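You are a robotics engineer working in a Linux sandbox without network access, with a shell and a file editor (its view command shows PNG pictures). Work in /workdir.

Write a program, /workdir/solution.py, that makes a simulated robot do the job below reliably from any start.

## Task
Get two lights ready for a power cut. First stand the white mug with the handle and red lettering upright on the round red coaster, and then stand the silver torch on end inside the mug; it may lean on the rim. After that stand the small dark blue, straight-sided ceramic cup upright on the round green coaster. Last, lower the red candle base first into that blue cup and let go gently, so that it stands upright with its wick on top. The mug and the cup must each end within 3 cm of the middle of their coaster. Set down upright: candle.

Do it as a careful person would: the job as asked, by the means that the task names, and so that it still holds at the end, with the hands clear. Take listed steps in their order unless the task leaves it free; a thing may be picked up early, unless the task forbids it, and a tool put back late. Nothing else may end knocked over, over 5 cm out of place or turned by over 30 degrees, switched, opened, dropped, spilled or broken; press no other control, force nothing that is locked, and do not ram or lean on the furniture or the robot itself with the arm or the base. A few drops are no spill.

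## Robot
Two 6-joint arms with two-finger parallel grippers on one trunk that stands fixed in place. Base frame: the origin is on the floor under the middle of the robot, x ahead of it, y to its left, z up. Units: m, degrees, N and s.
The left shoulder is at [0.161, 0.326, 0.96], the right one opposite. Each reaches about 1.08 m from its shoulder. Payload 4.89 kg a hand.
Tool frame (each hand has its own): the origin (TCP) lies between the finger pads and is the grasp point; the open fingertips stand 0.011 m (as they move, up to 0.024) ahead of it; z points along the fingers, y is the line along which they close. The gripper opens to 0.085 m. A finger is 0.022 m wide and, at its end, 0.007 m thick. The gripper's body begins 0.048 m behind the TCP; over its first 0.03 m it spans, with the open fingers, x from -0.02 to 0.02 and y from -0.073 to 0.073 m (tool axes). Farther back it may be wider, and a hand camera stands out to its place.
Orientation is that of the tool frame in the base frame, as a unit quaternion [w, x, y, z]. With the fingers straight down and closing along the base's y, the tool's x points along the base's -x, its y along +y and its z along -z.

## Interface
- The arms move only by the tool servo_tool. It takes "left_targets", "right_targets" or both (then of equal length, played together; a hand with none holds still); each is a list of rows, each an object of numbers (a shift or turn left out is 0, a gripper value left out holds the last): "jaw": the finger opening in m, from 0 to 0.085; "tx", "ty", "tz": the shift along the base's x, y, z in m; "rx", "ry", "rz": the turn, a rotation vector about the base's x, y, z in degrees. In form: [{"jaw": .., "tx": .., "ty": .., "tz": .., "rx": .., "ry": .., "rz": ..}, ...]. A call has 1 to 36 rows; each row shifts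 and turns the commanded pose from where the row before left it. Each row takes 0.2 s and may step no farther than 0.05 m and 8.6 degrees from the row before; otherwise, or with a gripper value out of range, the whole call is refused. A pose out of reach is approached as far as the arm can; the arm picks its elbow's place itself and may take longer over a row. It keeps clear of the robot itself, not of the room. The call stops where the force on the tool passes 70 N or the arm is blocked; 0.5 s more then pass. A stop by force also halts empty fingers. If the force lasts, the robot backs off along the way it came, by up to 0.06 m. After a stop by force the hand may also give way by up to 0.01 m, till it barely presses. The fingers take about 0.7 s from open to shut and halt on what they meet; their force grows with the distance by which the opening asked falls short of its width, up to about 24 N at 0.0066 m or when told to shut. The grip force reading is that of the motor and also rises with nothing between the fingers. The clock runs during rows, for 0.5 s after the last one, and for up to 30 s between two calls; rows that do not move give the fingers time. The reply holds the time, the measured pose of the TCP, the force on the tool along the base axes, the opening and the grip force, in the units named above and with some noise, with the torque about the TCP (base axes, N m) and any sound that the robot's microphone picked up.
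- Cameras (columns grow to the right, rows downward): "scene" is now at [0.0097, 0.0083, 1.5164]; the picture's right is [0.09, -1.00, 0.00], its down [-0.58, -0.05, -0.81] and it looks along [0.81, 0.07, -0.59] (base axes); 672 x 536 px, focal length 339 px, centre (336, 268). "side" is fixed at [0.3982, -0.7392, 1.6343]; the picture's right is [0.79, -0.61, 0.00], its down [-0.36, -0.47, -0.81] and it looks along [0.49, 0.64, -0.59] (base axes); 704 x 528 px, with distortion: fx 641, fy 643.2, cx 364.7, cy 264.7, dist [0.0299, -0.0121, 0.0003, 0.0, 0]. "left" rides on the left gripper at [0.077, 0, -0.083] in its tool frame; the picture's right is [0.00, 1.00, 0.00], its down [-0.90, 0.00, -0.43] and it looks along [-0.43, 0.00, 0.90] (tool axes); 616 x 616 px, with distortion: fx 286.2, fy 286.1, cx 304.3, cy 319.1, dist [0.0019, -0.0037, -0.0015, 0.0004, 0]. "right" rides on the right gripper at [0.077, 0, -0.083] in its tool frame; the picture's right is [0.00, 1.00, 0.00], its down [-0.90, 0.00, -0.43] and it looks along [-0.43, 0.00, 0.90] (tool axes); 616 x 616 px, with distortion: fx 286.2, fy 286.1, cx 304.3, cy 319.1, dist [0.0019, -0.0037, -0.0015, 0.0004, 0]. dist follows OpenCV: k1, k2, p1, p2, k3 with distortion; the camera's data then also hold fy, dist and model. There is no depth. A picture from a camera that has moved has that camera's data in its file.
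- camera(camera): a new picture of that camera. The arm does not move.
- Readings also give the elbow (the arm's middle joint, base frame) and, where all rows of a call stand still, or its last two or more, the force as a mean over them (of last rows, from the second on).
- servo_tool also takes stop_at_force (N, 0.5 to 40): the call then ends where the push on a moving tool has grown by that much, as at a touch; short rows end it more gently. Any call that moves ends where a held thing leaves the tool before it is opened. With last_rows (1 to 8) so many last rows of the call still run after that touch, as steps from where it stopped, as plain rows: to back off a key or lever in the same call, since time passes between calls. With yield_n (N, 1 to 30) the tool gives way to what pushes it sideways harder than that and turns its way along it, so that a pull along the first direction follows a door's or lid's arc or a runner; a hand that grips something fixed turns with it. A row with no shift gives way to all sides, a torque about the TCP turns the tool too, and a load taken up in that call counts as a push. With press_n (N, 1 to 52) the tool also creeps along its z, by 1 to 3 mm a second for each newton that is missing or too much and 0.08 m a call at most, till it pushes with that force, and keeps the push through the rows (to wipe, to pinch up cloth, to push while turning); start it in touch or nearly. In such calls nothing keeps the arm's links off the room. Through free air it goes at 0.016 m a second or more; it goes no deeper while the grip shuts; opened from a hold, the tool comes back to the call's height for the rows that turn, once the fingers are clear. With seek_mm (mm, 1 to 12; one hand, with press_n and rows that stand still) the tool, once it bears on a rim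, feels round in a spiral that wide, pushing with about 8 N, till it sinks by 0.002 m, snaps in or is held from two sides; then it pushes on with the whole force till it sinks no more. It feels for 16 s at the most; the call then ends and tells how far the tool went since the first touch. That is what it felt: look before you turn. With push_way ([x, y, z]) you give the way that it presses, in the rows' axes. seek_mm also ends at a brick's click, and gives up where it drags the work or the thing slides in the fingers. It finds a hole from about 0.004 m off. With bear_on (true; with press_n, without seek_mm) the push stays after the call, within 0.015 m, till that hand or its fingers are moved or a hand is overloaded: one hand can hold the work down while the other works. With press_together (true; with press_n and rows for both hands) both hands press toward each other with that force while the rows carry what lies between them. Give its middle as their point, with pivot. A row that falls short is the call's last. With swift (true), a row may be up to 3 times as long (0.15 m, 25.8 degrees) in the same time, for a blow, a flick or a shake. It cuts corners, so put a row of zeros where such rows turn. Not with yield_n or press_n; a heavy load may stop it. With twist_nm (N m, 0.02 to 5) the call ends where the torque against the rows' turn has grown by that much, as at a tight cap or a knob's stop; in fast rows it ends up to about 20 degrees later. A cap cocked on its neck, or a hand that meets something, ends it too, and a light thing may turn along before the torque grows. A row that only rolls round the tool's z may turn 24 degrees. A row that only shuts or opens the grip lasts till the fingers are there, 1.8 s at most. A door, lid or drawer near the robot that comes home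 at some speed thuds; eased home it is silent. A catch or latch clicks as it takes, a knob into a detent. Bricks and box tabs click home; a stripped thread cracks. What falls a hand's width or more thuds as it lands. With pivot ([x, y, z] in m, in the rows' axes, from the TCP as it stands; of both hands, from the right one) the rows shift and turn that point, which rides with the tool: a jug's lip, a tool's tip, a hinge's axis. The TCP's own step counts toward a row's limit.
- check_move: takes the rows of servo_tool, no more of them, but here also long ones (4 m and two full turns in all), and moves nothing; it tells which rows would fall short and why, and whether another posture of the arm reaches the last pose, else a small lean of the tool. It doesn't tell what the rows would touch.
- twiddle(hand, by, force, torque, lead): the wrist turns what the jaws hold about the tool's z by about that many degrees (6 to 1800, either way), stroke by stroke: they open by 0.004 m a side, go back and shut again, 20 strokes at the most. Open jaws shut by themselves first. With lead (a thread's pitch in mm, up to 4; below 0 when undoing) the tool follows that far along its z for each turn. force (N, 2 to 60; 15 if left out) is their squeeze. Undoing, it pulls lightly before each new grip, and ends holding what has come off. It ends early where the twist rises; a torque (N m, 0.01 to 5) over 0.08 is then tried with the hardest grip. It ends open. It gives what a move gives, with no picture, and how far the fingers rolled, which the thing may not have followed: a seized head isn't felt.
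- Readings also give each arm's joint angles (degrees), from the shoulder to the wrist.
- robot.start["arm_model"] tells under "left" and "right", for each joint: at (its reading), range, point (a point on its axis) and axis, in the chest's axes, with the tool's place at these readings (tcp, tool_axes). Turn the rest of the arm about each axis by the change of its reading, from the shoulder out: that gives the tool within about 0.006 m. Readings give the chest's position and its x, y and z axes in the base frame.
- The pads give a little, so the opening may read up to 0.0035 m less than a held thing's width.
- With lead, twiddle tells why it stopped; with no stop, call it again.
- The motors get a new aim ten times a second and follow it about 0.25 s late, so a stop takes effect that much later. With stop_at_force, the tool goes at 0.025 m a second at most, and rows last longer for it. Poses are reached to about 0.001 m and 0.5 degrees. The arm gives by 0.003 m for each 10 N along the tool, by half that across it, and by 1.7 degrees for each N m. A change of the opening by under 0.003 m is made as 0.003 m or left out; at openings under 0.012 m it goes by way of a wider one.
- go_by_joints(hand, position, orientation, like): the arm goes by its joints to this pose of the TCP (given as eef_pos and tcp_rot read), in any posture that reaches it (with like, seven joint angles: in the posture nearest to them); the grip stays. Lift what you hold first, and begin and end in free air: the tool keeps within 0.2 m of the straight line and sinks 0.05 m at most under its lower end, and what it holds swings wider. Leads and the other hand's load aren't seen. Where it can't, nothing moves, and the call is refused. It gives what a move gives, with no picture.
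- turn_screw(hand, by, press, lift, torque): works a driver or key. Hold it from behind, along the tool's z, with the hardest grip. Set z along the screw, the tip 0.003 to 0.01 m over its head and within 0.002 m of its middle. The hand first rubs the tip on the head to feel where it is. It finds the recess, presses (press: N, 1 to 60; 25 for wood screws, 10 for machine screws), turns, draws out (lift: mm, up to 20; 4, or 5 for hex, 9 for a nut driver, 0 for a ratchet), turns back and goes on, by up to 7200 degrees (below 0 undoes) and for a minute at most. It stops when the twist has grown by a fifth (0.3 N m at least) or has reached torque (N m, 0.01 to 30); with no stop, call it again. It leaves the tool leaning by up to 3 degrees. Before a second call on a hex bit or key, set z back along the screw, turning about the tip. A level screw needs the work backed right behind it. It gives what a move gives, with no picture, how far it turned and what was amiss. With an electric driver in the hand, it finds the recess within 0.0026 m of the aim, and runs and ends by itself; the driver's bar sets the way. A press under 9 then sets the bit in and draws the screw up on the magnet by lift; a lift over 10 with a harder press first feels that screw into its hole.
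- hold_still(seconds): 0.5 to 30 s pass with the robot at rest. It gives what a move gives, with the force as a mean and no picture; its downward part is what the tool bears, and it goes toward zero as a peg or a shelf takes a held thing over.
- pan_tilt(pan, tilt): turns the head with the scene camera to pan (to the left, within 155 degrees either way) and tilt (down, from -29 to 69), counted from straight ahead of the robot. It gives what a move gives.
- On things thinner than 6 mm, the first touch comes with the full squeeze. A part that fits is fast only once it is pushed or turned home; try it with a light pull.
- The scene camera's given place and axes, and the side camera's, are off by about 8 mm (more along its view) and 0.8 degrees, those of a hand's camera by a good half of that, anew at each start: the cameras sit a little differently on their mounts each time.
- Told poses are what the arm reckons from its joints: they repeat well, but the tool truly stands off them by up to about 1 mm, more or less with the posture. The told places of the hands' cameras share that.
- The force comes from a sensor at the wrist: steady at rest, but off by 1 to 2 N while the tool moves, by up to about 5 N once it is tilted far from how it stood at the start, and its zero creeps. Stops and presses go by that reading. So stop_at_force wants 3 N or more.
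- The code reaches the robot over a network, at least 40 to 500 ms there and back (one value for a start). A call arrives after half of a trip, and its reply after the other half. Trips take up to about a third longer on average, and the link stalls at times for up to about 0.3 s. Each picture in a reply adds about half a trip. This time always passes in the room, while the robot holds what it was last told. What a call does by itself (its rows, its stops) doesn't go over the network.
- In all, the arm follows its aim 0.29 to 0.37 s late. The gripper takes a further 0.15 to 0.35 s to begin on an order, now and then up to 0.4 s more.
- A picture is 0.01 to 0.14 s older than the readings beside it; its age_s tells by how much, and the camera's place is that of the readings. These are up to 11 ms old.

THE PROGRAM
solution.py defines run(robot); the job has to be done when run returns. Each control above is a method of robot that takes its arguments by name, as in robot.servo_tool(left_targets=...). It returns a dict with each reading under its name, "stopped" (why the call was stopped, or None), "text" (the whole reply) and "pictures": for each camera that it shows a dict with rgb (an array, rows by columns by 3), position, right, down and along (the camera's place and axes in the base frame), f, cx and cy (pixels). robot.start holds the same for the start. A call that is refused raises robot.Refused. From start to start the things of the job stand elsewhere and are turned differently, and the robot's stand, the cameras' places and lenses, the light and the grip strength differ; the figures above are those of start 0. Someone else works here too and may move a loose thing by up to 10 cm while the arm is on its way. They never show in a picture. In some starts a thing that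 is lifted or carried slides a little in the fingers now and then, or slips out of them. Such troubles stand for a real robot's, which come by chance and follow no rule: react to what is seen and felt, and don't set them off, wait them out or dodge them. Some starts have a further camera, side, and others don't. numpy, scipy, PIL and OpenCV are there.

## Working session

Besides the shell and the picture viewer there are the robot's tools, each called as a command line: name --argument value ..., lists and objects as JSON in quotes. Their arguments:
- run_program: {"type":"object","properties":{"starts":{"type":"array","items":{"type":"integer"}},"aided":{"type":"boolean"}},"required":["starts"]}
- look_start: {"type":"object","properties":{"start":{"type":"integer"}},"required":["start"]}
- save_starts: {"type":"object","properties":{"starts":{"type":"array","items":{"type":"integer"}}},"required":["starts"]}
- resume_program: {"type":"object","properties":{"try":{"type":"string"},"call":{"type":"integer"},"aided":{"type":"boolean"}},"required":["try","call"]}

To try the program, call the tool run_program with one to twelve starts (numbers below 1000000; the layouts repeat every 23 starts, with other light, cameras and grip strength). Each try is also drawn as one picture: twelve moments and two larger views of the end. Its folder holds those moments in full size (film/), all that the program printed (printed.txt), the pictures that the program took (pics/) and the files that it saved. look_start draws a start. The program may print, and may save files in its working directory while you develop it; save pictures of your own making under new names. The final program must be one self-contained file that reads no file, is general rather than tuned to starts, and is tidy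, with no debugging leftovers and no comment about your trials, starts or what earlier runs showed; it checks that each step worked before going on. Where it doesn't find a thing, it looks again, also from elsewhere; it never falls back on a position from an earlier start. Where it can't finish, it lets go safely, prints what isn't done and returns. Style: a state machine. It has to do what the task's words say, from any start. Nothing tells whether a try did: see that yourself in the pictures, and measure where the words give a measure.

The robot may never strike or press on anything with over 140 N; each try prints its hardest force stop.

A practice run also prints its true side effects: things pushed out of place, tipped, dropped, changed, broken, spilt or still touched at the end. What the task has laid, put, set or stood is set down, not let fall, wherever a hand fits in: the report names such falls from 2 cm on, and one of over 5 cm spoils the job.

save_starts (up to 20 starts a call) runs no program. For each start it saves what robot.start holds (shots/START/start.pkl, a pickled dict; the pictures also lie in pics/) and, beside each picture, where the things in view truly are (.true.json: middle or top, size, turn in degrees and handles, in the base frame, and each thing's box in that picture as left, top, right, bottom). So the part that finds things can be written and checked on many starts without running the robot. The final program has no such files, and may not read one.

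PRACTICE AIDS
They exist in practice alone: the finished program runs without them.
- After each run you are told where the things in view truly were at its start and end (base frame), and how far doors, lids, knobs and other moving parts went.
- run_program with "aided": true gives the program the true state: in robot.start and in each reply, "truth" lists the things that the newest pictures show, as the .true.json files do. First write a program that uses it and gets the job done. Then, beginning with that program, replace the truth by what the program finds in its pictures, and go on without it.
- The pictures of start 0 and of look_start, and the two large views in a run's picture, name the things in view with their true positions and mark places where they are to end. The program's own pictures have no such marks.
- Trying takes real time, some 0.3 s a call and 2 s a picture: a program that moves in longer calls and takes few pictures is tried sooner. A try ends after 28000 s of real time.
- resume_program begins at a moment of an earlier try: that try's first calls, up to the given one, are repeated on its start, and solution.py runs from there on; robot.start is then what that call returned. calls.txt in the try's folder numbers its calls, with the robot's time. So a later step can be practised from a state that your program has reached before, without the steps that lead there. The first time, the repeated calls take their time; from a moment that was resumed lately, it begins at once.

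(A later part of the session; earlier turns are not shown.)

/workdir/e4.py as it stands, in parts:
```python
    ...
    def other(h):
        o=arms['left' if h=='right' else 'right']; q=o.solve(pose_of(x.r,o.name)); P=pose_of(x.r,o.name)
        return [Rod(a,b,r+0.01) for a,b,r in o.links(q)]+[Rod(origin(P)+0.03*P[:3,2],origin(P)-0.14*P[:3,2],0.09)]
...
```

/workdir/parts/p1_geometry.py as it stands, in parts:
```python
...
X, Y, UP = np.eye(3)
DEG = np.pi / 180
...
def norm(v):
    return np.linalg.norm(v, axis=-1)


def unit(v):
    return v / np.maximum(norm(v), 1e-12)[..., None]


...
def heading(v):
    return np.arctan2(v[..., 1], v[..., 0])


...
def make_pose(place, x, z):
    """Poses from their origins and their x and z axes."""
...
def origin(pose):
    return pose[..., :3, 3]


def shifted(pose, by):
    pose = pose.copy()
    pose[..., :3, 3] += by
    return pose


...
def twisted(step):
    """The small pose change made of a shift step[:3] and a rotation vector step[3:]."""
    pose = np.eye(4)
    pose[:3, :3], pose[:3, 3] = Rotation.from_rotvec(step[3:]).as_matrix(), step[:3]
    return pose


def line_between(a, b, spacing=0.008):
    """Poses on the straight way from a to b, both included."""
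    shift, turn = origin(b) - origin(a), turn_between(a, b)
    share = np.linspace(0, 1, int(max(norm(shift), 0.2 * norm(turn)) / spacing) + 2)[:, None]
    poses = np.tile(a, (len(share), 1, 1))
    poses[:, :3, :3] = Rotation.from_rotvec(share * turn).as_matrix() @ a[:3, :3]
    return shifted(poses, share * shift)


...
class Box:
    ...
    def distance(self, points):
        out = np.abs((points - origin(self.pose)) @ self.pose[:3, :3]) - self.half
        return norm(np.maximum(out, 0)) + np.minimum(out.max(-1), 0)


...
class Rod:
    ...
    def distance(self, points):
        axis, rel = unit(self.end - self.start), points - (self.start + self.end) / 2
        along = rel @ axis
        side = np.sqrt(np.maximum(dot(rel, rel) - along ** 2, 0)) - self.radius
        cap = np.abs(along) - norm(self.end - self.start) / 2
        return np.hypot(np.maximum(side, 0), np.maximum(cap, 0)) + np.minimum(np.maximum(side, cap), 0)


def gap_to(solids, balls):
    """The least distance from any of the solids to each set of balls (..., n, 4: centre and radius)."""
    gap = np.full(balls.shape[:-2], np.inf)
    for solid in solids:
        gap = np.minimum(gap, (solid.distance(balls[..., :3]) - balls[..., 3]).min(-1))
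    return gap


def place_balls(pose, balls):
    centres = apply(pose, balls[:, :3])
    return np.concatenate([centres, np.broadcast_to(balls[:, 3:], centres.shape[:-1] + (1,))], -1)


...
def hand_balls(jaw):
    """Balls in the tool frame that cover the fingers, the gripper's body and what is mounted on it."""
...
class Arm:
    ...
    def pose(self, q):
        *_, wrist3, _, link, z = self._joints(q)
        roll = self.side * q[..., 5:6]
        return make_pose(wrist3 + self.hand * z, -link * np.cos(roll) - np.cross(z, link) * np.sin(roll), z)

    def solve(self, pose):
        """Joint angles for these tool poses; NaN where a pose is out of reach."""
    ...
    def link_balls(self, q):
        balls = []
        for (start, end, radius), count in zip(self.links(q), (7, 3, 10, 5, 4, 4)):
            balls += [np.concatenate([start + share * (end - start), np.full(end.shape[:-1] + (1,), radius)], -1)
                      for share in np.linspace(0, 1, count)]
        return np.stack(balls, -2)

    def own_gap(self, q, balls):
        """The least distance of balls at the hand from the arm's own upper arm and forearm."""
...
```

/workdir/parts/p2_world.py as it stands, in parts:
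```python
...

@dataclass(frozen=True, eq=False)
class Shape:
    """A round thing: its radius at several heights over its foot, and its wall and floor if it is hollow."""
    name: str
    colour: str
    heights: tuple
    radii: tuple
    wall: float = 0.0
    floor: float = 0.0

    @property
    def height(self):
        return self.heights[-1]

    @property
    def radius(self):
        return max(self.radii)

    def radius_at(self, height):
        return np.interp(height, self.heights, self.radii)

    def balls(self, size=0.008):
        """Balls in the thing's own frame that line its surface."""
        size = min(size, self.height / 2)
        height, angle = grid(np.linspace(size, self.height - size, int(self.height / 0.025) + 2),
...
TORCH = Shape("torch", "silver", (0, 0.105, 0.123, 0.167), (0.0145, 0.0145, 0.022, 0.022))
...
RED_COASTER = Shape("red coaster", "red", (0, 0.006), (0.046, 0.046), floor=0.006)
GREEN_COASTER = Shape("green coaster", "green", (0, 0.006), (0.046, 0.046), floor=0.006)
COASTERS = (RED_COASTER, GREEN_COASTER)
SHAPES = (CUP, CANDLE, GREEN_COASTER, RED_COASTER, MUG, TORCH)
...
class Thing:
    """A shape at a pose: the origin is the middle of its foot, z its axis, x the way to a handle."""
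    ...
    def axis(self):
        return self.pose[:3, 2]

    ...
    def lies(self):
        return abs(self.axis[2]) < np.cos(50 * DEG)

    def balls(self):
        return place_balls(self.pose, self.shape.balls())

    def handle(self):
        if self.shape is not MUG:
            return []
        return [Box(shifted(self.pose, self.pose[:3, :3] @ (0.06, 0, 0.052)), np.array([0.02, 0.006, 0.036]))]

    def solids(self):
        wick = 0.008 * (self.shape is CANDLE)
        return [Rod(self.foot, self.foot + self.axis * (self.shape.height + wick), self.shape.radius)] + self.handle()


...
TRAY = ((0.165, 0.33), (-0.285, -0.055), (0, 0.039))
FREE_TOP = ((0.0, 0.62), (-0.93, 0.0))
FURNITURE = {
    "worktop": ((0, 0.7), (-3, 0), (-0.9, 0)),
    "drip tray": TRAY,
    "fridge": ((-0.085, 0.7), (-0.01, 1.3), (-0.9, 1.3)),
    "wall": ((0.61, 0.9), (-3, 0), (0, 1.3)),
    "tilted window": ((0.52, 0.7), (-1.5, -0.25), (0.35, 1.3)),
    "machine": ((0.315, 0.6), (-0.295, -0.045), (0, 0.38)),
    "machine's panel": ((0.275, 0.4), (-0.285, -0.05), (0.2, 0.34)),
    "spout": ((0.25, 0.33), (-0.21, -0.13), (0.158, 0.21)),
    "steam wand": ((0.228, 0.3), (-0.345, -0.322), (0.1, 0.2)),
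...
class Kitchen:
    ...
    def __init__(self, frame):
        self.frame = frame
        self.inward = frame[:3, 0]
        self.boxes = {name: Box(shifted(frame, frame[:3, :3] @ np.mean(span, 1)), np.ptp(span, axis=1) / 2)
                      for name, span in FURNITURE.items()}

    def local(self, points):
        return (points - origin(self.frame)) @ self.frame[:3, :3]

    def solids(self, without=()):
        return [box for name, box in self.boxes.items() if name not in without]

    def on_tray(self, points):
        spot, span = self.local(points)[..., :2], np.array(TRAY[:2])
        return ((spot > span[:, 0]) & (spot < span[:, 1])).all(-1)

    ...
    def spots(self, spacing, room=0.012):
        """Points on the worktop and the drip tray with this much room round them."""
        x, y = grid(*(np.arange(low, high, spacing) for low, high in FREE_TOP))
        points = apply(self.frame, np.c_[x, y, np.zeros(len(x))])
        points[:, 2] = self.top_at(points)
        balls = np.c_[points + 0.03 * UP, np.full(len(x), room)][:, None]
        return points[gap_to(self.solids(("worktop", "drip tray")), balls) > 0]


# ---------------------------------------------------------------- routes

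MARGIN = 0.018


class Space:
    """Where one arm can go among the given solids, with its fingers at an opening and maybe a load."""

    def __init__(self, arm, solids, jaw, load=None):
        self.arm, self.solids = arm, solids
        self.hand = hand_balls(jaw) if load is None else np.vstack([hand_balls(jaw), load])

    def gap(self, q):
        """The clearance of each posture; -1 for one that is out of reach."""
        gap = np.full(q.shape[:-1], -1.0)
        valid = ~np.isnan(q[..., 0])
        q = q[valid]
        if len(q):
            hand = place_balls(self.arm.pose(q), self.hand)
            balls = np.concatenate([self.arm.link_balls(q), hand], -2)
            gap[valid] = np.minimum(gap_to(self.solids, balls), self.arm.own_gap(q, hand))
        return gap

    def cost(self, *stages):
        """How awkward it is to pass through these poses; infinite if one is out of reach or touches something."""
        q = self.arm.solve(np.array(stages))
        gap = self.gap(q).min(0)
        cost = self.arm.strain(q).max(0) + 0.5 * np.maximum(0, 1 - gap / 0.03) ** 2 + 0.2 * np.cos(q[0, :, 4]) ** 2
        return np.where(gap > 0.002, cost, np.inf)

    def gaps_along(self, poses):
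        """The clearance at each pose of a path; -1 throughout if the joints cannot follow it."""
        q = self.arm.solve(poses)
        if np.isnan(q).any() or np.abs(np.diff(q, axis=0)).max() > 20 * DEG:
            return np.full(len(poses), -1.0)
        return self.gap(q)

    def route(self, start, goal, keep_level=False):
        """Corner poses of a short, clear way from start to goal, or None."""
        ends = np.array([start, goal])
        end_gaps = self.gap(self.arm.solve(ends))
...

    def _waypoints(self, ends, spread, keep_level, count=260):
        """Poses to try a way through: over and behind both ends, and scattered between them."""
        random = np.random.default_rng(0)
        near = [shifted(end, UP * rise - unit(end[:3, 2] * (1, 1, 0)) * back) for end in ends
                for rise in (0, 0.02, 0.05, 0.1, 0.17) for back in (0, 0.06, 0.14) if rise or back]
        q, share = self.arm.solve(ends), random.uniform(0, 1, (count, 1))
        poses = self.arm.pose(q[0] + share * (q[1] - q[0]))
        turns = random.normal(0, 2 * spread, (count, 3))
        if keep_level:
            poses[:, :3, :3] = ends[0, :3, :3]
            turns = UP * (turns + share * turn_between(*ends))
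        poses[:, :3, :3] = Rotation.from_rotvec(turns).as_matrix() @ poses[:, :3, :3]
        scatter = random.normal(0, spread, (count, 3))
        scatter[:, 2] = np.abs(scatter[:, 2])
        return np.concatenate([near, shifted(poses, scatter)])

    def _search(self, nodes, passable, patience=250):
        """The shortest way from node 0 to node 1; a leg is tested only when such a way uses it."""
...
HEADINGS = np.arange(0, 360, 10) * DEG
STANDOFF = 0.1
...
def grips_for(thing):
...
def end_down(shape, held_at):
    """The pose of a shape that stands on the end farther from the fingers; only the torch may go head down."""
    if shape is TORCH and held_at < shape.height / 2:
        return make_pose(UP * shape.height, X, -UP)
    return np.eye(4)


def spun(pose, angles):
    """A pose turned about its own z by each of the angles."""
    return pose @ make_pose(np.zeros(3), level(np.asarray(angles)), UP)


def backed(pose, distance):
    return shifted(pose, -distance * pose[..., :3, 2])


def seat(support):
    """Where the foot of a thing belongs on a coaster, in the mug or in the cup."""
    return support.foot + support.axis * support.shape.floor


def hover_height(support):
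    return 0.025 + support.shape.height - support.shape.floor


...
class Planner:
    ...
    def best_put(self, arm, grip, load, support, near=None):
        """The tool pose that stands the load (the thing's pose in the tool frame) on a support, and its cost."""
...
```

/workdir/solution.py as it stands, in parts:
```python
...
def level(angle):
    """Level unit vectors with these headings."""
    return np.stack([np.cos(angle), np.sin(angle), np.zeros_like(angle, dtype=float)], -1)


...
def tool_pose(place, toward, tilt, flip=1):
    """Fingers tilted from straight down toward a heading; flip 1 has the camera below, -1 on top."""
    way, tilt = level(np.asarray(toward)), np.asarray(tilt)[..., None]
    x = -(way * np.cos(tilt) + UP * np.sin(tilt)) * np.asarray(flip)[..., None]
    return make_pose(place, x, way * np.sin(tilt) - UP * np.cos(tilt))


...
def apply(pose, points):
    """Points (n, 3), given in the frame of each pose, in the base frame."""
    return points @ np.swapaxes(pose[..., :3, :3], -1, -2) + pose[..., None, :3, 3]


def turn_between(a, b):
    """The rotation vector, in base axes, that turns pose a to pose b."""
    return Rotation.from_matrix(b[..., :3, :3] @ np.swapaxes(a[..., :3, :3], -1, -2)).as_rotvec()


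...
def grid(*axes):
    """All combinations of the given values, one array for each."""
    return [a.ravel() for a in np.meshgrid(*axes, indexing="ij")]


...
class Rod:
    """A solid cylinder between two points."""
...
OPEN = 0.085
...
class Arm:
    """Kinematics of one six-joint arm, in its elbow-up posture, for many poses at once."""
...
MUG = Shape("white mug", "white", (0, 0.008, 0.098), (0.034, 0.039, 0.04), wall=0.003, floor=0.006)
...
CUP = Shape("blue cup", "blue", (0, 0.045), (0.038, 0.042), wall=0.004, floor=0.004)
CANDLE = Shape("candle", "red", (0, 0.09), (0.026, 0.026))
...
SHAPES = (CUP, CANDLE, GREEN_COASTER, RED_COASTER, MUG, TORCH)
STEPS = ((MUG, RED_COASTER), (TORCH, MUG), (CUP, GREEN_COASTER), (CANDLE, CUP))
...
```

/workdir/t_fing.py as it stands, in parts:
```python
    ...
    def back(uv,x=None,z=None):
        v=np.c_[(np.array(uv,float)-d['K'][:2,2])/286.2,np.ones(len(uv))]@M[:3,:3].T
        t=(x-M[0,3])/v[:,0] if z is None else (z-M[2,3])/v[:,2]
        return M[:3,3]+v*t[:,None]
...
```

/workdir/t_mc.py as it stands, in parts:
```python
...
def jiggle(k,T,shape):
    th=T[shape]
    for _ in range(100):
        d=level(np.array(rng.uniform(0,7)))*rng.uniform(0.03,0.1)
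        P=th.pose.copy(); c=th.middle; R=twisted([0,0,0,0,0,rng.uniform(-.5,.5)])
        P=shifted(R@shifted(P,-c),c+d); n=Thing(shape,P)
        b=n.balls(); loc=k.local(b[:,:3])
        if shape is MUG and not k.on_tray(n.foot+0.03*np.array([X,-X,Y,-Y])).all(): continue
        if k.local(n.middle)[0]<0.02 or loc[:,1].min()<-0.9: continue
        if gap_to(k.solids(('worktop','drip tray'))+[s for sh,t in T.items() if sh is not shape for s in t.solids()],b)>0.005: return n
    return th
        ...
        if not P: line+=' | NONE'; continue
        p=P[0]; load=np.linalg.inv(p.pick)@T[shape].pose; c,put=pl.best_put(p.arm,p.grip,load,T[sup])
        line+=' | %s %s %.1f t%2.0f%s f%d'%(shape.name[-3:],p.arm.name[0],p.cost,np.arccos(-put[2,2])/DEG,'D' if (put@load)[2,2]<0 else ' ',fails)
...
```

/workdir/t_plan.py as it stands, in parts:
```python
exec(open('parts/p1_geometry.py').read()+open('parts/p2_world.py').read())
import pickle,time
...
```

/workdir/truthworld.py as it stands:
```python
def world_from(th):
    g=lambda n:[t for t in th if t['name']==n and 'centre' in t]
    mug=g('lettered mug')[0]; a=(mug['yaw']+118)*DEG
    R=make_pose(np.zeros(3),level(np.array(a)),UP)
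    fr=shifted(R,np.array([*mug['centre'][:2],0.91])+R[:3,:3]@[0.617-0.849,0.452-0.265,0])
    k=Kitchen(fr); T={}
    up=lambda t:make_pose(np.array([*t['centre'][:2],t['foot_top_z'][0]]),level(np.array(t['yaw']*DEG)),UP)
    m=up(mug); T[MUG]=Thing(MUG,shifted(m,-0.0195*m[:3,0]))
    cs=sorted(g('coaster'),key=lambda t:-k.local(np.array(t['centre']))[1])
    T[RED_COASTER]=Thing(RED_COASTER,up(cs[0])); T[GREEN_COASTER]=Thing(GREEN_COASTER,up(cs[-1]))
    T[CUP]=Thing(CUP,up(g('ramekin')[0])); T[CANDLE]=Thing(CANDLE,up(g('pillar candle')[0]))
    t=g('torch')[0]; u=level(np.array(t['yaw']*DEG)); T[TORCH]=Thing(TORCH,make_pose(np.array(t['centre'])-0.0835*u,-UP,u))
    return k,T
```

```bash
cd /workdir; python - <<'EOF'
s=open('parts/p1_geometry.py').read()
s=s.replace('''def gap_to(solids, balls):
    """The least distance from any of the solids to each set of balls (..., n, 4: centre and radius)."""
    gap = np.full(balls.shape[:-2], np.inf)
    for solid in solids:
        gap = np.minimum(gap, (solid.distance(balls[..., :3]) - balls[..., 3]).min(-1))
    return gap
''','''def gaps_to(solids, balls):
    """The distance from each set of balls (..., n, 4: centre and radius) to each of the solids."""
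    return np.stack([(solid.distance(balls[..., :3]) - balls[..., 3]).min(-1) for solid in solids], -1)
''')
s=s.replace('''def line_between(''','''def tipped(pose, axis, pivot):
    """The pose turned about a pivot, the shortest way, until its z lies along the axis."""
    turn = Rotation.align_vectors(axis, pose[:3, 2])[0].as_rotvec()
    return shifted(twisted(np.r_[0, 0, 0, turn]) @ shifted(pose, -pivot), pivot)


def line_between(''')
open('parts/p1_geometry.py','w').write(s)

s=open('parts/p2_world.py').read()
s=s.replace('''COASTERS = (RED_COASTER''','''SPOT = Shape("free spot", "", (0, 0), (0.04, 0.04))
COASTERS = (RED_COASTER''')
s=s.replace('''    def balls(self):
        return place_balls(self.pose, self.shape.balls())
''','''    @property
    def low_end(self):
        return self.foot + self.axis * self.shape.height * (self.axis[2] < 0)

    def balls(self):
        return place_balls(self.pose, self.shape.balls())
''')
s=s.replace('''    "machine's panel": ((0.275, 0.4), (-0.285, -0.05), (0.2, 0.34)),
''','''    "machine's panel": ((0.287, 0.4), (-0.285, -0.05), (0.2, 0.34)),
    "machine's knobs": ((0.267, 0.3), (-0.27, -0.15), (0.225, 0.28)),
''')
s=s.replace('''        self.boxes = {name: Box(shifted(frame, frame[:3, :3] @ np.mean(span, 1)), np.ptp(span, axis=1) / 2)
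                      for name, span in FURNITURE.items()}
''','''        self.boxes = {name: self.box(span) for name, span in FURNITURE.items()}

    def box(self, span):
        return Box(shifted(self.frame, self.frame[:3, :3] @ np.mean(span, 1)), np.ptp(span, axis=1) / 2)
''')
s=s.replace('''return points[gap_to(self.solids(("worktop", "drip tray")), balls) > 0]''','''return points[gaps_to(self.solids(("worktop", "drip tray")), balls).min(-1) > 0]''')
i=s.index('# ---------------------------------------------------------------- routes'); j=s.index('    def _waypoints')
s=s[:i]+'''# ---------------------------------------------------------------- routes

MARGIN = 0.02


def crowding(gap):
    """A cost that grows as a clearance shrinks, and is infinite where there is none."""
    return np.where(gap > 0.002, 0.5 * np.maximum(0, 1 - gap / 0.03) ** 2, np.inf)


class Space:
    """Where one arm can go among the given solids, with its fingers at an opening and maybe a load."""

    def __init__(self, arm, solids, jaw, load=None):
        self.arm, self.solids = arm, solids
        self.hand = hand_balls(jaw) if load is None else np.vstack([hand_balls(jaw), load])

    def gaps(self, q):
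        """The clearance of each posture from each solid and from the arm itself; -1 if it is out of reach."""
        gaps = np.full(q.shape[:-1] + (len(self.solids) + 1,), -1.0)
        valid = ~np.isnan(q[..., 0])
        hand = place_balls(self.arm.pose(q[valid]), self.hand)
        balls = np.concatenate([self.arm.link_balls(q[valid]), hand], -2)
        gaps[valid] = np.c_[gaps_to(self.solids, balls), self.arm.own_gap(q[valid], hand)]
        return gaps

    def cost(self, *stages):
        """How awkward it is to pass through these poses; infinite if one is out of reach or touches something."""
        q = self.arm.solve(np.array(stages))
        q[:, np.isnan(q).any((0, -1))] = np.nan
        strain = self.arm.strain(q).max(0) + 0.2 * np.cos(q[0, ..., 4]) ** 2
        return np.nan_to_num(strain) + crowding(self.gaps(q).min((0, -1)))

    def gaps_along(self, poses):
        """The clearances at each pose of a path; -1 throughout if the joints cannot follow it."""
        q = self.arm.solve(poses)
        if np.isnan(q).any() or np.abs(np.diff(q, axis=0)).max() > 20 * DEG:
            q[:] = np.nan
        return self.gaps(q)

    def route(self, start, goal, keep_level=False):
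        """Corner poses of a short, clear way from start to goal, or None. Margins shrink near a tight end."""
        ends = np.array([start, goal])
        end_gaps = self.gaps(self.arm.solve(ends))
        if end_gaps.min() <= -1:
            return None

        def needed(poses):
            away = norm(origin(poses)[:, None] - origin(ends))[..., None]
            return np.minimum(MARGIN, (end_gaps - 0.002 + 0.2 * away).min(1))

        def passable(a, b):
            poses = line_between(a, b, 0.012)
            return (self.gaps_along(poses) >= needed(poses)).all()

        if passable(start, goal):
            return [goal]
        for spread in (0.05, 0.12):
            nodes = self._waypoints(ends, spread, keep_level)
            nodes = nodes[(self.gaps(self.arm.solve(nodes)) >= needed(nodes)).all(-1)]
            corners = self._search(np.concatenate([ends, nodes]), passable)
            if corners is not None:
                return corners
        return None

'''+s[j:]
i=s.index('@dataclass\nclass Plan:')
s=s[:i]+'''def rest_poses(shape, load, support):
    """Poses, one for each heading, in which a held thing can be left; on the bare worktop the torch lies."""
    unload = np.linalg.inv(load)
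    frames = spun(make_pose(seat(support), X, UP), HEADINGS)
    if shape is TORCH and support.shape is SPOT:
        up = unit(unload[:3, 2] * (-1, -1, 0))
        return frames @ np.linalg.inv(make_pose(UP * shape.height / 2 - up * shape.radius, UP, up))
    return frames @ end_down(shape, unload[2, 3])


@dataclass(eq=False)
class Plan:
    """Which arm takes which thing how, and where it leaves it; pick and put are poses of the tool."""
    cost: float
    arm: Arm
    grip: Grip
    thing: Thing
    support: Thing
    pick: np.ndarray
    put: np.ndarray


class Planner:
    """Chooses how to take one thing and how to set it down, among the furniture and the other things."""

    def __init__(self, kitchen, things, shape):
        self.kitchen, self.shape, self.thing = kitchen, shape, things[shape]
        self.others = [thing for thing in things.values() if thing.shape is not shape]
        self.solids = kitchen.solids() + [solid for thing in self.others for solid in thing.solids()]

    def way_out(self, pick):
        """Poses that bring the held thing clear: level from under the spout, or else straight up."""
        foot = self.thing.low_end
        if self.kitchen.on_tray(foot):
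            lifted = shifted(pick, 0.005 * UP)
            return [lifted, shifted(lifted, self.kitchen.inward * (TRAY[0][0] - 0.035 - self.kitchen.local(foot)[0]))]
        rims = [hover_height(other) for other in self.others if norm(other.foot - foot) < other.shape.radius]
        return [shifted(pick, max([0.03] + rims) * UP)]

    def pick_space(self, arm, grip):
        return Space(arm, self.solids + self.thing.handle(), grip.approach_jaw)

    def best_pick(self, arm, grip):
        spins = [heading(-UP @ self.thing.pose[:3, :3])] if self.thing.lies else HEADINGS
        picks = spun(self.thing.pose, spins) @ grip.pose
        cost = self.pick_space(arm, grip).cost(picks, backed(picks, STANDOFF / 2), backed(picks, STANDOFF))
        cost[np.isnan(arm.solve(self.way_out(picks)[-1])[:, 0])] = np.inf
        return cost.min(), picks[cost.argmin()]

    def puts(self, arm, grip, load, support):
        """The costs and tool poses of all ways to leave the load (the thing's pose in the tool frame) on a support."""
        rests = rest_poses(self.shape, load, support)
        puts, rise = rests @ np.linalg.inv(load), hover_height(support) * UP
        cost = Space(arm, self.solids, grip.approach_jaw).cost(puts, shifted(puts, rise), backed(puts, STANDOFF))
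        beside = self.kitchen.solids(("worktop",)) + [
            solid for other in self.others if other.shape not in COASTERS + (support.shape,) for solid in other.solids()]
        return cost + crowding(gaps_to(beside, place_balls(rests, self.shape.balls())).min(-1)), puts

    def free_spots(self):
        """Places on the worktop with room for the thing, the nearest first."""
        spots, room = self.kitchen.spots(0.06), self.shape.height / 2 + 0.03
        inside = self.kitchen.local(spots)[:, :2] - np.array(FREE_TOP)[:, 0]
        balls = np.c_[spots + 0.003 * UP, np.full(len(spots), room)][:, None]
        spots = spots[(gaps_to(self.solids[1:], balls).min(-1) > 0) & (inside.min(-1) > room)]
        return [Thing(SPOT, make_pose(spot, X, UP)) for spot in spots[np.argsort(norm(spots - self.thing.foot))]]

    def plans(self, arms, support):
        """Ways to bring the thing to the support, the easiest first; or else to a spot from where that is possible."""
        takers, givers, plans = [], [], []
        for arm, grip in itertools.product(arms, grips_for(self.thing)):
            cost, pick = self.best_pick(arm, grip)
            load = np.linalg.inv(pick) @ self.thing.pose
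            costs, puts = self.puts(arm, grip, load, support)
            plans.append(Plan(grip.cost + cost + costs.min(), arm, grip, self.thing, support, pick, puts[costs.argmin()]))
            takers += [(plans[-1], load, grip.cost + cost)] * bool(np.isfinite(cost))
            givers += [(plans[-1], load, grip.cost + costs.min())] * bool(np.isfinite(costs.min()))
        if takers and givers and not any(np.isfinite(plan.cost) for plan in plans):
            plans = [plan for spot in self.free_spots()[:12] for plan in self._by_way_of(spot, takers, givers)]
        return sorted((plan for plan in plans if np.isfinite(plan.cost)), key=lambda plan: plan.cost)

    def _by_way_of(self, spot, takers, givers):
        onward = np.min([cost + self.puts(plan.arm, plan.grip, load, spot)[0] for plan, load, cost in givers], 0)
        for plan, load, cost in takers:
            costs, puts = self.puts(plan.arm, plan.grip, load, spot)
            costs += cost + (onward if self.shape is TORCH else onward.min())
            yield replace(plan, cost=costs.min(), support=spot, put=puts[costs.argmin()])
'''
open('parts/p2_world.py','w').write(s)
s=open('t_mc.py').read()
s=s.replace("gap_to(k.solids(('worktop','drip tray'))+[s for sh,t in T.items() if sh is not shape for s in t.solids()],b)>","gaps_to(k.solids(('worktop','drip tray'))+[s for sh,t in T.items() if sh is not shape for s in t.solids()],b).min()>")
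s=s.replace("p=P[0]; load=np.linalg.inv(p.pick)@T[shape].pose; c,put=pl.best_put(p.arm,p.grip,load,T[sup])","""p=P[0]; load=np.linalg.inv(p.pick)@T[shape].pose; put=p.put
        if p.support.shape is SPOT:
            line+=' RELAY %s %.1f'%(p.arm.name[0],p.cost); T[shape]=Thing(shape,put@load); p=Planner(k,T,shape).plans(arms,T[sup])[0]; load=np.linalg.inv(p.pick)@T[shape].pose; put=p.put""")
open('t_mc.py','w').write(s)
EOF
python t_mc.py 2 | head -12
```

```text
 0 | mug r 1.2 t55  f0 | rch r 0.8 t80  f0 | cup r 0.1 t15  f0 | dle r 0.1 t15  f0 5.4
 1 | mug r 1.4 t55  f0 | rch r 0.4 t64  f0 | cup r 0.4 t40  f0 | dle r 0.1 t15  f0 6.3
 2 | mug l 0.3 t30  f1 | rch r 0.7 t72  f0 | cup r 0.1 t15  f0 | dle r 0.1 t15  f0 6.3
 3 | mug r 0.3 t40  f0 | rch r 0.2 t56  f0 | cup r 0.1 t30  f0 | dle r 0.1 t15  f0 5.4
 4 | mug l 0.2 t30  f0 | rch l 0.7 t80  f0 | cup r 0.3 t40  f0 | dle r 0.1 t15  f0 5.3
 5 | mug l 0.6 t48  f1 RELAY r 0.9 | rch l 0.3 t64  f0 | cup r 0.5 t40  f0 | dle r 0.4 t30  f0 6.6
 6 | mug l 0.2 t30  f0 | rch l 0.6 t72  f0 | cup l 0.1 t15  f0 | dle l 0.1 t15  f0 5.6
 7 | mug l 0.3 t40  f0 | rch l 0.2 t56  f0 | cup r 0.1 t15  f0 | dle r 0.1 t15  f0 5.9
 8 | mug l 1.4 t55  f0 | rch r 0.2 t56  f0 | cup r 0.1 t30  f0 | dle r 0.1 t15  f0 4.7
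 9 | mug r 0.3 t40  f0 | rch r 0.2 t56  f0 | cup r 0.1 t30  f0 | dle r 0.1 t15  f0 5.0
10 | mug l 0.6 t48  f0 | rch r 0.3 t64  f0 | cup r 0.2 t40  f0 | dle r 0.1 t15  f0 5.4
11 | mug l 0.2 t30  f0 | rch l 0.2 t56  f0 | cup r 0.5 t48  f1 | dle l 0.1 t15  f0 5.5Traceback (most recent call last):
  File "/workdir/t_mc.py", line 28, in <module>
    print(line,round(time.time()-t0,1),flush=True)
    ~~~~~^^^^^^^^^^^^^^^^^^^^^^^^^^^^^^^^^^^^^^^^^
BrokenPipeError: [Errno 32] Broken pipe
Exception ignored on flushing sys.stdout:
BrokenPipeError: [Errno 32] Broken pipe
```

```bash
cd /workdir; cat > parts/p3_rig.py <<'EOF'


# ---------------------------------------------------------------- driving the arms

FREE, CARRYING, CLOSE, CREEP = 0.03, 0.018, 0.005, 0.0015  # paces, in metres a row
MOUNT = make_pose(np.array([0.0769, 0, -0.0839]), Y, np.array([-0.4305, 0, 0.9026]))


class Rig:
    """The robot's latest readings, and straight moves made of servo rows."""

    def __init__(self, robot):
        self.robot, self.readings = robot, robot.start
        self.arms = [Arm(name, robot.start) for name in ("left", "right")]

    def pose(self, arm):
        pose = np.eye(4)
        pose[:3, :3] = Rotation.from_quat(np.roll(self.readings[f"{arm.name}_tcp_rot"], -1)).as_matrix()
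        return shifted(pose, self.readings[f"{arm.name}_eef_pos"])

    def jaw(self, arm):
        return self.readings[f"{arm.name}_finger_gap"]

    def other(self, arm):
        return self.arms[1 - self.arms.index(arm)]

    def solids(self, arm):
        """The arm as an obstacle to the other one."""
        pose = self.pose(arm)
        links = arm.links(np.delete(self.readings[f"{arm.name}_joint angles"], 2) * DEG)
        rods = links + [(origin(backed(pose, -0.025)), origin(backed(pose, 0.14)), 0.1)]
        return [Rod(start - unit(end - start) * 0.04, end + unit(end - start) * 0.04, radius + 0.01)
                for start, end, radius in rods]

    def servo(self, arm, rows, **options):
        """Play the rows; False if the call was stopped."""
        self.readings = self.robot.servo_tool(**{f"{arm.name}_targets": rows}, **options)
        return self.readings["stopped"] is None

    def set_jaw(self, arm, opening):
        if abs(opening - self.jaw(arm)) > 0.002:
            self.servo(arm, [{"jaw": float(np.clip(opening, 0, OPEN))}])

    def move(self, arm, goal, pace, guard=None):
        """Go straight to a pose, easing in and out; with a guard (N), stop at a touch. False if stopped."""
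        start = self.pose(arm)
        whole = np.r_[origin(goal) - origin(start), turn_between(start, goal) / DEG]
        count = int(max(norm(whole[:3]) / pace, norm(whole[3:]) / min(8, 270 * pace))) + 3
        weights = np.minimum(np.minimum(np.arange(count), np.arange(count)[::-1]) + 1, 3)
        rows = [dict(zip(("tx", "ty", "tz", "rx", "ry", "rz"), (whole * weight / weights.sum()).tolist()))
                for weight in weights]
        options = {"stop_at_force": guard} if guard else {}
        return all(self.servo(arm, rows[i:i + 36], **options) for i in range(0, count, 36))
EOF
cat > parts/p5_job.py <<'EOF'


# ---------------------------------------------------------------- the job

VIEW_TARGETS = np.array([(0.25, -0.62, 0), (0.22, -0.17, 0.05), (0.1, -0.7, 0), (0.35, -0.7, 0), (0.15, -0.35, 0)])
TRIES = 8


class Trouble(Exception):
    """The job cannot go on."""


def stands_in(thing, support):
    """Whether a thing stands on its coaster, or in the mug or the cup, as its step asks."""
    off = thing.low_end - seat(support)
    if thing.shape is TORCH:
        return norm(off[:2]) < 0.03 and abs(off[2]) < 0.02 and abs(thing.axis[2]) > np.cos(35 * DEG)
    return norm(off[:2]) < 0.018 and abs(off[2]) < 0.008 and thing.lean < 10 * DEG


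class Job:
    """The state machine. Each state is a method that returns the next one, or None at the end:

    survey > choose > approach > close_in > grasp > lift > carry > aim > lower > release > retreat > choose ...
    choose goes by way of search while something is missing, and ends with inspect when every step holds.
    A miss or a loss leads to let_go and retreat; Trouble leads to give_up.
    """

    def __init__(self, robot):
        self.rig = Rig(robot)
        self.eyes = Eyes(self.rig)
        self.things = self.eyes.things
        self.plan = self.load = self.stage = self.active = None
        self.inspected = False
        self.views, self.searches, self.set_downs = [], 0, 0
        self.tries = dict.fromkeys(SHAPES, 0)

    def run(self):
        state = self.survey
        while state:
            try:
                state = state()
            except (Trouble, self.rig.robot.Refused) as reason:
                print(f"Cannot go on: {reason}.")
                state = None if state == self.give_up else self.give_up
        for shape, support in self.open_steps():
            print(f"Not done: the {shape.name} on its {support.name}.")

    # ---- what is known

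    def open_steps(self):
        return [(shape, support) for shape, support in STEPS
                if not ({shape, support} <= set(self.things) and stands_in(self.things[shape], self.things[support]))]

    def holding(self):
        low, high = self.plan.grip.widths
        return self.load is not None and low < self.rig.jaw(self.plan.arm) < high

    def look(self, arm):
        """Bring what is known up to date with a picture from this hand, the pose of a held thing included."""
        if self.load is None:
            return self.eyes.look(arm)
        shape, pose = self.plan.thing.shape, self.rig.pose(arm)
        self.things[shape] = Thing(shape, pose @ self.load)
        self.eyes.look(arm, held=shape)
        self.load = np.linalg.inv(pose) @ self.things[shape].pose

    def planner(self):
        return Planner(self.eyes.kitchen, self.things, self.plan.thing.shape)

    def space(self, arm):
        """Where an arm can go now. While a thing is missing, it could be anywhere on the worktop."""
        held = None if self.load is None else self.plan.thing.shape
        solids = self.eyes.kitchen.solids() + self.rig.solids(self.rig.other(arm))
        solids += [solid for shape, thing in self.things.items() if shape is not held for solid in thing.solids()]
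        if any(shape not in self.things for shape, _ in STEPS) and self.searches:
            solids.append(self.eyes.kitchen.box((*FREE_TOP, (0, 0.14))))
        return Space(arm, solids, self.rig.jaw(arm), held and place_balls(self.load, held.balls()))

    # ---- moves through free air

    def travel(self, arm, goal):
        """Go round the obstacles to a pose; False if there is no way or the arm was stopped."""
        loaded = self.load is not None
        keep_level = loaded and self.plan.thing.shape is not TORCH
        way = self.space(arm).route(self.rig.pose(arm), goal, keep_level)
        return way is not None and all(self.rig.move(arm, pose, CARRYING if loaded else FREE) for pose in way)

    def take_turn(self, arm):
        """Give this arm the room: park the other one as far from the work as it can be."""
        if arm is not self.active:
            self.active, idle = arm, self.rig.other(arm)
            toward, reach, height = grid(-idle.side * np.arange(30, 121, 15) * DEG, (0.38, 0.48), (0.25, 0.35))
            poses = tool_pose(idle.base + level(toward) * reach[:, None] + UP * height[:, None], toward, 0.0)
            work = apply(self.eyes.kitchen.frame, VIEW_TARGETS).mean(0)
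            cost = self.space(idle).cost(poses) - np.minimum(norm(origin(poses) - work), 0.9)
            any(self.travel(idle, poses[i]) for i in np.argsort(cost)[:4] if np.isfinite(cost[i]))

    def look_at(self, target):
        """Take a picture of a place with either hand, from a side that has not been tried yet."""
        toward, tilt, reach = grid(heading(self.eyes.kitchen.inward) + np.arange(-60, 61, 15) * DEG,
                                   np.array([0, 12, 24]) * DEG, (0.32, 0.38, 0.45))
        poses = tool_pose(np.zeros(3), toward, tilt)
        cameras = poses @ MOUNT
        poses = shifted(poses, target - origin(cameras) - reach[:, None] * cameras[:, :3, 2])
        cost = 0.3 * (1 - level(toward) @ self.eyes.kitchen.inward) + np.abs(reach - 0.38)
        for earlier in self.views:
            cost += np.maximum(0, 1 - norm(origin(poses) - earlier) / 0.15)
        options = [(c + 0.3 * (arm is not self.active) + 0.2 * norm(origin(pose) - arm.base), arm, pose)
                   for arm in self.rig.arms
                   for c, pose in zip(cost + self.clear_space(arm).cost(poses), poses) if np.isfinite(c)]
        for _, arm, pose in sorted(options, key=lambda option: option[0])[:6]:
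            self.take_turn(arm)
            self.rig.set_jaw(arm, OPEN)
            if self.travel(arm, pose):
                self.views.append(origin(pose))
                return self.look(arm)

    def clear_space(self, arm):
        kitchen = self.eyes.kitchen
        return Space(arm, kitchen.solids() + [kitchen.box((*FREE_TOP, (0, 0.17)))], OPEN)

    # ---- states

    def survey(self):
        """Find the furniture."""
        if not self.eyes.find_kitchen():
            raise Trouble("the worktop is not in sight")
        return self.choose

    def choose(self):
        """Take up the first step that does not hold."""
        steps = self.open_steps()
        if not steps:
            return None if self.inspected else self.inspect
        missing = [shape for shape in SHAPES if shape not in self.things]
        if missing and self.searches < 2 * len(VIEW_TARGETS):
            return self.search
        shape, support = steps[0]
        self.tries[shape] += 1
        self.inspected = False
        if shape in missing or support in missing:
            raise Trouble(f"the {(shape if shape in missing else support).name} is not to be found")
        if self.tries[shape] > TRIES:
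            raise Trouble(f"the {shape.name} would not go to its place")
        return self.approach

    def search(self):
        """Look where a lost thing was last seen, then at one part of the worktop after another."""
        hints = [thing.middle for shape, thing in self.eyes.lost.items() if shape not in self.things]
        self.searches += 1
        if hints and self.searches % 2:
            self.look_at(hints[0])
        else:
            self.look_at(apply(self.eyes.kitchen.frame, VIEW_TARGETS)[len(self.views) % len(VIEW_TARGETS)])
        return self.choose

    def approach(self):
        """Plan the step and bring the hand before the thing."""
        shape, support = self.open_steps()[0]
        self.searches = 0
        for plan in Planner(self.eyes.kitchen, self.things, shape).plans(self.rig.arms, self.things[support])[:6]:
            self.take_turn(plan.arm)
            self.rig.set_jaw(plan.arm, plan.grip.approach_jaw)
            if self.travel(plan.arm, backed(plan.pick, STANDOFF)):
                self.plan, self.stage = plan, STANDOFF
                return self.close_in
        self.look_at(self.things[shape].middle)
        return self.choose

    def close_in(self):
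        """Look, correct the aim and go a stage nearer. The last look is with the fingers round the thing."""
        plan = self.plan
        self.look(plan.arm)
        thing = self.things.get(plan.thing.shape)
        if thing is None:
            return self.retreat
        grip_point = np.array([(0, 0, (np.linalg.inv(plan.thing.pose) @ plan.pick)[2, 3])])
        before, now = apply(plan.thing.pose, grip_point)[0], apply(thing.pose, grip_point)[0]
        change = shifted(tipped(plan.thing.pose, thing.axis, before), now - before) @ np.linalg.inv(plan.thing.pose)
        pick = change @ plan.pick
        if norm(now - before) > (0.02 if self.stage else 0.007) or norm(turn_between(plan.pick, pick)) > 15 * DEG:
            return self.retreat
        if not self.stage:
            return self.grasp
        way = line_between(backed(pick, self.stage), pick)
        if self.planner().pick_space(plan.arm, plan.grip).gaps_along(way).min() < 0:
            return self.retreat
        self.plan, self.stage = replace(plan, thing=thing, pick=pick), self.stage - STANDOFF / 2
        arrived = all(self.rig.move(plan.arm, pose, CLOSE, guard=5) for pose in (way[0], backed(pick, self.stage)))
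        return self.close_in if arrived else self.back_out

    def grasp(self):
        plan = self.plan
        self.rig.set_jaw(plan.arm, 0)
        self.load = np.linalg.inv(self.rig.pose(plan.arm)) @ self.things[plan.thing.shape].pose
        return self.lift if self.holding() else self.let_go

    def lift(self):
        arm = self.plan.arm
        for pose in self.planner().way_out(self.rig.pose(arm)):
            if not self.rig.move(arm, pose, CLOSE, guard=12):
                break
        self.set_downs = 0
        return self.carry

    def carry(self):
        """See how the thing sits in the fingers and where its place is, and bring it over that place."""
        plan = self.plan
        self.set_downs += 1
        self.look(plan.arm)
        if not self.holding():
            return self.let_go
        supports = [] if self.set_downs > TRIES else [plan.support if plan.support.shape is SPOT
                                                      else self.things.get(plan.support.shape)]
        planner = self.planner()
        for support in itertools.chain(filter(None, supports), planner.free_spots()):
            costs, puts = planner.puts(plan.arm, plan.grip, self.load, support)
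            costs += norm(turn_between(plan.put, puts))
            for i in np.argsort(costs)[:3]:
                if not np.isfinite(costs[i]):
                    break
                self.plan = replace(plan, support=support, put=puts[i])
                hover, pose = shifted(puts[i], hover_height(support) * UP), self.rig.pose(plan.arm)
                off = origin(hover @ self.load) - origin(pose @ self.load)
                if norm(off) < 0.005 and norm(turn_between(pose, hover)) < 7 * DEG:
                    return self.lower
                way = self.space(plan.arm).route(pose, hover, plan.thing.shape is not TORCH)
                if way is not None and self.set_downs <= 2 * TRIES:
                    all(self.rig.move(plan.arm, corner, CARRYING) for corner in way)
                    return self.carry
        raise Trouble(f"there is no place for the {plan.thing.shape.name}")

    def lower(self):
        """Go down until the thing touches, and see that it stands in its place."""
        plan = self.plan
        touched = not (self.rig.move(plan.arm, shifted(plan.put, 0.008 * UP), CLOSE, guard=5)
                       and self.rig.move(plan.arm, shifted(plan.put, -0.012 * UP), CREEP, guard=4))
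        self.look(plan.arm)
        if not self.holding():
            return self.let_go
        support = plan.support if plan.support.shape is SPOT else self.things.get(plan.support.shape)
        if touched and support and (support.shape is SPOT or stands_in(self.things[plan.thing.shape], support)):
            return self.let_go
        self.rig.move(plan.arm, shifted(self.rig.pose(plan.arm), hover_height(plan.support) * UP), CLOSE, guard=12)
        return self.carry

    def let_go(self):
        """Open a little at first, so that the thing settles between the fingers."""
        arm, grip = self.plan.arm, self.plan.grip
        if self.holding():
            self.rig.set_jaw(arm, self.rig.jaw(arm) + 0.008)
        self.rig.set_jaw(arm, grip.approach_jaw)
        self.load = None
        return self.back_out

    def back_out(self):
        self.stage = 0
        return self.retreat

    def retreat(self):
        """Draw the hand back along the fingers, and look at what it has left."""
        arm = self.plan.arm
        pose = self.rig.pose(arm)
        for distance in (STANDOFF - self.stage) * np.array([1, 0.7, 0.4]):
            if distance and Space(arm, self.eyes.kitchen.solids(("worktop",)), self.rig.jaw(arm)).gaps_along(
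                    line_between(pose, backed(pose, distance)))[-1].min() > 0:
                self.rig.move(arm, backed(pose, distance), CLOSE, guard=8)
                self.look(arm)
                break
        return self.choose

    def inspect(self):
        """Look over the finished work once more, with the hand well clear of it."""
        self.inspected, self.searches = True, 0
        self.look_at(np.mean([self.things[shape].middle for shape, _ in STEPS], 0))
        return self.choose

    def give_up(self):
        """Put down whatever is held, where it is, and draw the hand back."""
        if self.load is not None:
            arm = self.plan.arm
            self.rig.move(arm, shifted(self.rig.pose(arm), -0.25 * UP), CLOSE / 2, guard=4)
            self.let_go()()
            self.retreat()


def run(robot):
    Job(robot).run()
EOF
cat > dev_truth.py <<'EOF'

# ---- dev only: truth instead of vision
class Eyes:
    def __init__(s,rig): s.rig=rig; s.things={}; s.lost={}; s.kitchen=None
    def find_kitchen(s):
        s.kitchen,s.T0=world_from(s.rig.robot.start['truth']); return True
    def look(s,arm,held=None):
        r=s.rig.robot.camera(camera=arm.name); th=r['truth']
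        s.seen=th
        for shape,t in things_from(th,s.kitchen,s.things,s.T0).items(): s.things[shape]=t
EOF
cat >> truthworld.py <<'EOF'
def things_from(th,k,old,T0):
    g=lambda n,key='centre':[t for t in th if t['name']==n and key in t]; T={}
    def frame(foot,z,x):
        x=np.array(x,float); x=x-z*(x@z)
        if norm(x)<0.1: x=np.cross(z,Y)
        return make_pose(np.array(foot),unit(x),z)
    for t in g('coaster'):
        c=np.array(t['centre']); sh=min(COASTERS,key=lambda s:norm(old.get(s,T0[s]).foot-c)); T[sh]=Thing(sh,make_pose(c-0.003*UP,X,UP))
    for sh,n,n2 in ((MUG,'lettered mug','white mug'),(CUP,'ramekin','ramekin'),(CANDLE,'pillar candle','')):
        for t in g(n):
            x=level(np.array(t['yaw']*DEG)); c=np.array(t['centre'])-0.0195*x*(sh is MUG); z=UP
            if t['tilt']>3 and g(n2,'top'): z=unit(c-np.array(g(n2,'top')[0]['top']))
            elif t['tilt']>3: z=np.cos(t['tilt']*DEG)*UP+np.sin(t['tilt']*DEG)*np.cross(x,UP)
            T[sh]=Thing(sh,frame(c-z*sh.height/2,z,x))
    for t in g('torch'):
        c=np.array(t['centre']); z=level(np.array(t['yaw']*DEG))*np.cos(t['tilt']*DEG)+UP*np.sin(t['tilt']*DEG)*np.sign(c[2]-t['handles'][0][2])
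        T[TORCH]=Thing(TORCH,frame(c-z*0.0835,z,old[TORCH].pose[:3,0] if TORCH in old else -UP))
    return T
EOF
cat > dev_log.py <<'EOF'

# ---- dev only: logging
import pickle as _pk, traceback as _tb
_LOG=[]; _TXT=[]; _JOB=[None]; _STATE=['']
def _say(*a): _TXT.append(' '.join(str(x) for x in a))
def _r(v,n=3): return np.round(np.array(v,float),n).tolist()
_KEEP=('lettered mug','torch','ramekin','pillar candle','coaster','white mug')
class _Robot:
    def __init__(s,r): s.r=r; s.start=r.start; s.Refused=r.Refused; s.n=0; s.count={}
    def camera(s,camera):
        s.n+=1; out=s.r.camera(camera=camera); j=_JOB[0]; s.count[camera]=s.count.get(camera,0)+1
        _LOG.append(dict(call=s.n,cam=camera,index=s.count[camera],state=_STATE[0],readings={k:v for k,v in j.rig.readings.items() if k not in('pictures','truth','text')},
            truth=[t for t in out.get('truth',[]) if t['name'] in _KEEP],before={sh.name:t.pose for sh,t in j.things.items()},
            held=None if j.load is None else j.plan.thing.shape.name,kitchen=None if j.eyes.kitchen is None else j.eyes.kitchen.frame,
            camera={k:v for k,v in out['pictures'][camera].items() if k!='rgb'}))
        return out
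    def __getattr__(s,name):
        def call(**kw):
            s.n+=1; out=getattr(s.r,name)(**kw); h='left' if 'left_targets' in kw else 'right'
            if name=='servo_tool':
                rows=kw[h+'_targets']
                _say('   #%d t%.0f'%(s.n,out['time_s']),h[0],len(rows),'jaw' if 'jaw' in rows[0] else 'g%s'%kw.get('stop_at_force',''),_r(out[h+'_eef_pos'],4),'F',out[h+'_wrist_force'],'gap',out[h+'_finger_gap'],(out['stopped'] or '')[:80],out.get('sound','') or '')
            else: _say('   #%d'%s.n,name,kw)
            return out
        return call
def _wrap(name):
    f=getattr(Job,name)
    def g(self):
        _STATE[0]=name; _say(name.upper()); out=f(self)
        if name=='approach' and self.plan: p=self.plan; _say('   plan',p.thing.shape.name,p.arm.name,'->',p.support.shape.name,'cost %.2f tilt %.0f/%.0f head %.0f/%.0f'%(p.cost,np.arccos(-p.pick[2,2])/DEG,np.arccos(-p.put[2,2])/DEG,heading(p.pick[:3,2])/DEG,heading(p.put[:3,2])/DEG))
        return out
    setattr(Job,name,g)
for _n in 'survey choose search approach close_in grasp lift carry aim lower let_go retreat inspect give_up'.split():
    if hasattr(Job,_n): _wrap(_n)
_look=Eyes.look
def _look2(self,arm,held=None):
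    old=dict(self.things); _look(self,arm,held); e=_LOG[-1]; e['after']={sh.name:t.pose for sh,t in self.things.items()}; o=[]
    for sh in SHAPES:
        a,b=old.get(sh),self.things.get(sh)
        if a is not None and b is None: o.append(sh.name+' LOST')
        elif a is None and b is not None: o.append('%s FOUND %s lean %.0f'%(sh.name,_r(b.middle),b.lean/DEG))
        elif a is not None and (norm(a.middle-b.middle)>0.003 or a.axis@b.axis<np.cos(3*DEG)): o.append('%s%s moved %s turned %.0f'%(sh.name,'(held)'*(sh is held),_r((b.middle-a.middle)*1000,0),np.arccos(min(1,a.axis@b.axis))/DEG))
    _say('   #%d look %s%d'%(e['call'],arm.name,e['index']),'; '.join(o))
Eyes.look=_look2
def run(robot):
    _JOB[0]=job=Job(_Robot(robot))
    try: job.run()
    except Exception: _say(_tb.format_exc()); print(_tb.format_exc()[-600:])
    open('log.txt','w').write('\n'.join(_TXT)+'\n')
    _pk.dump(dict(log=_LOG,start={k:v for k,v in robot.start.items()}),open('log.pkl','wb'))
EOF
cat > build.sh <<'EOF'
#!/bin/bash
# usage: build.sh truth|dev|final
cd /workdir
case $1 in
 truth) cat parts/p1*.py parts/p2*.py parts/p3*.py truthworld.py dev_truth.py parts/p5*.py dev_log.py;;
 dev) cat parts/p[1-5]*.py dev_log.py;;
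 final) cat parts/p[1-5]*.py;;
esac > solution.py
python -c "import ast;ast.parse(open('solution.py').read())"; wc -l solution.py
EOF
chmod +x build.sh; ./build.sh truth; grep -n "Refused" -r /workdir/explore.py | head -2; python - <<'EOF'
import numpy as np
exec(open('/workdir/solution.py').read())
print(MOUNT.round(3))
EOF
```

```text
1103 solution.py
[[ 0.    -0.903 -0.43   0.077]
 [ 1.     0.     0.     0.   ]
 [ 0.    -0.43   0.903 -0.084]
 [ 0.     0.     0.     1.   ]]
```

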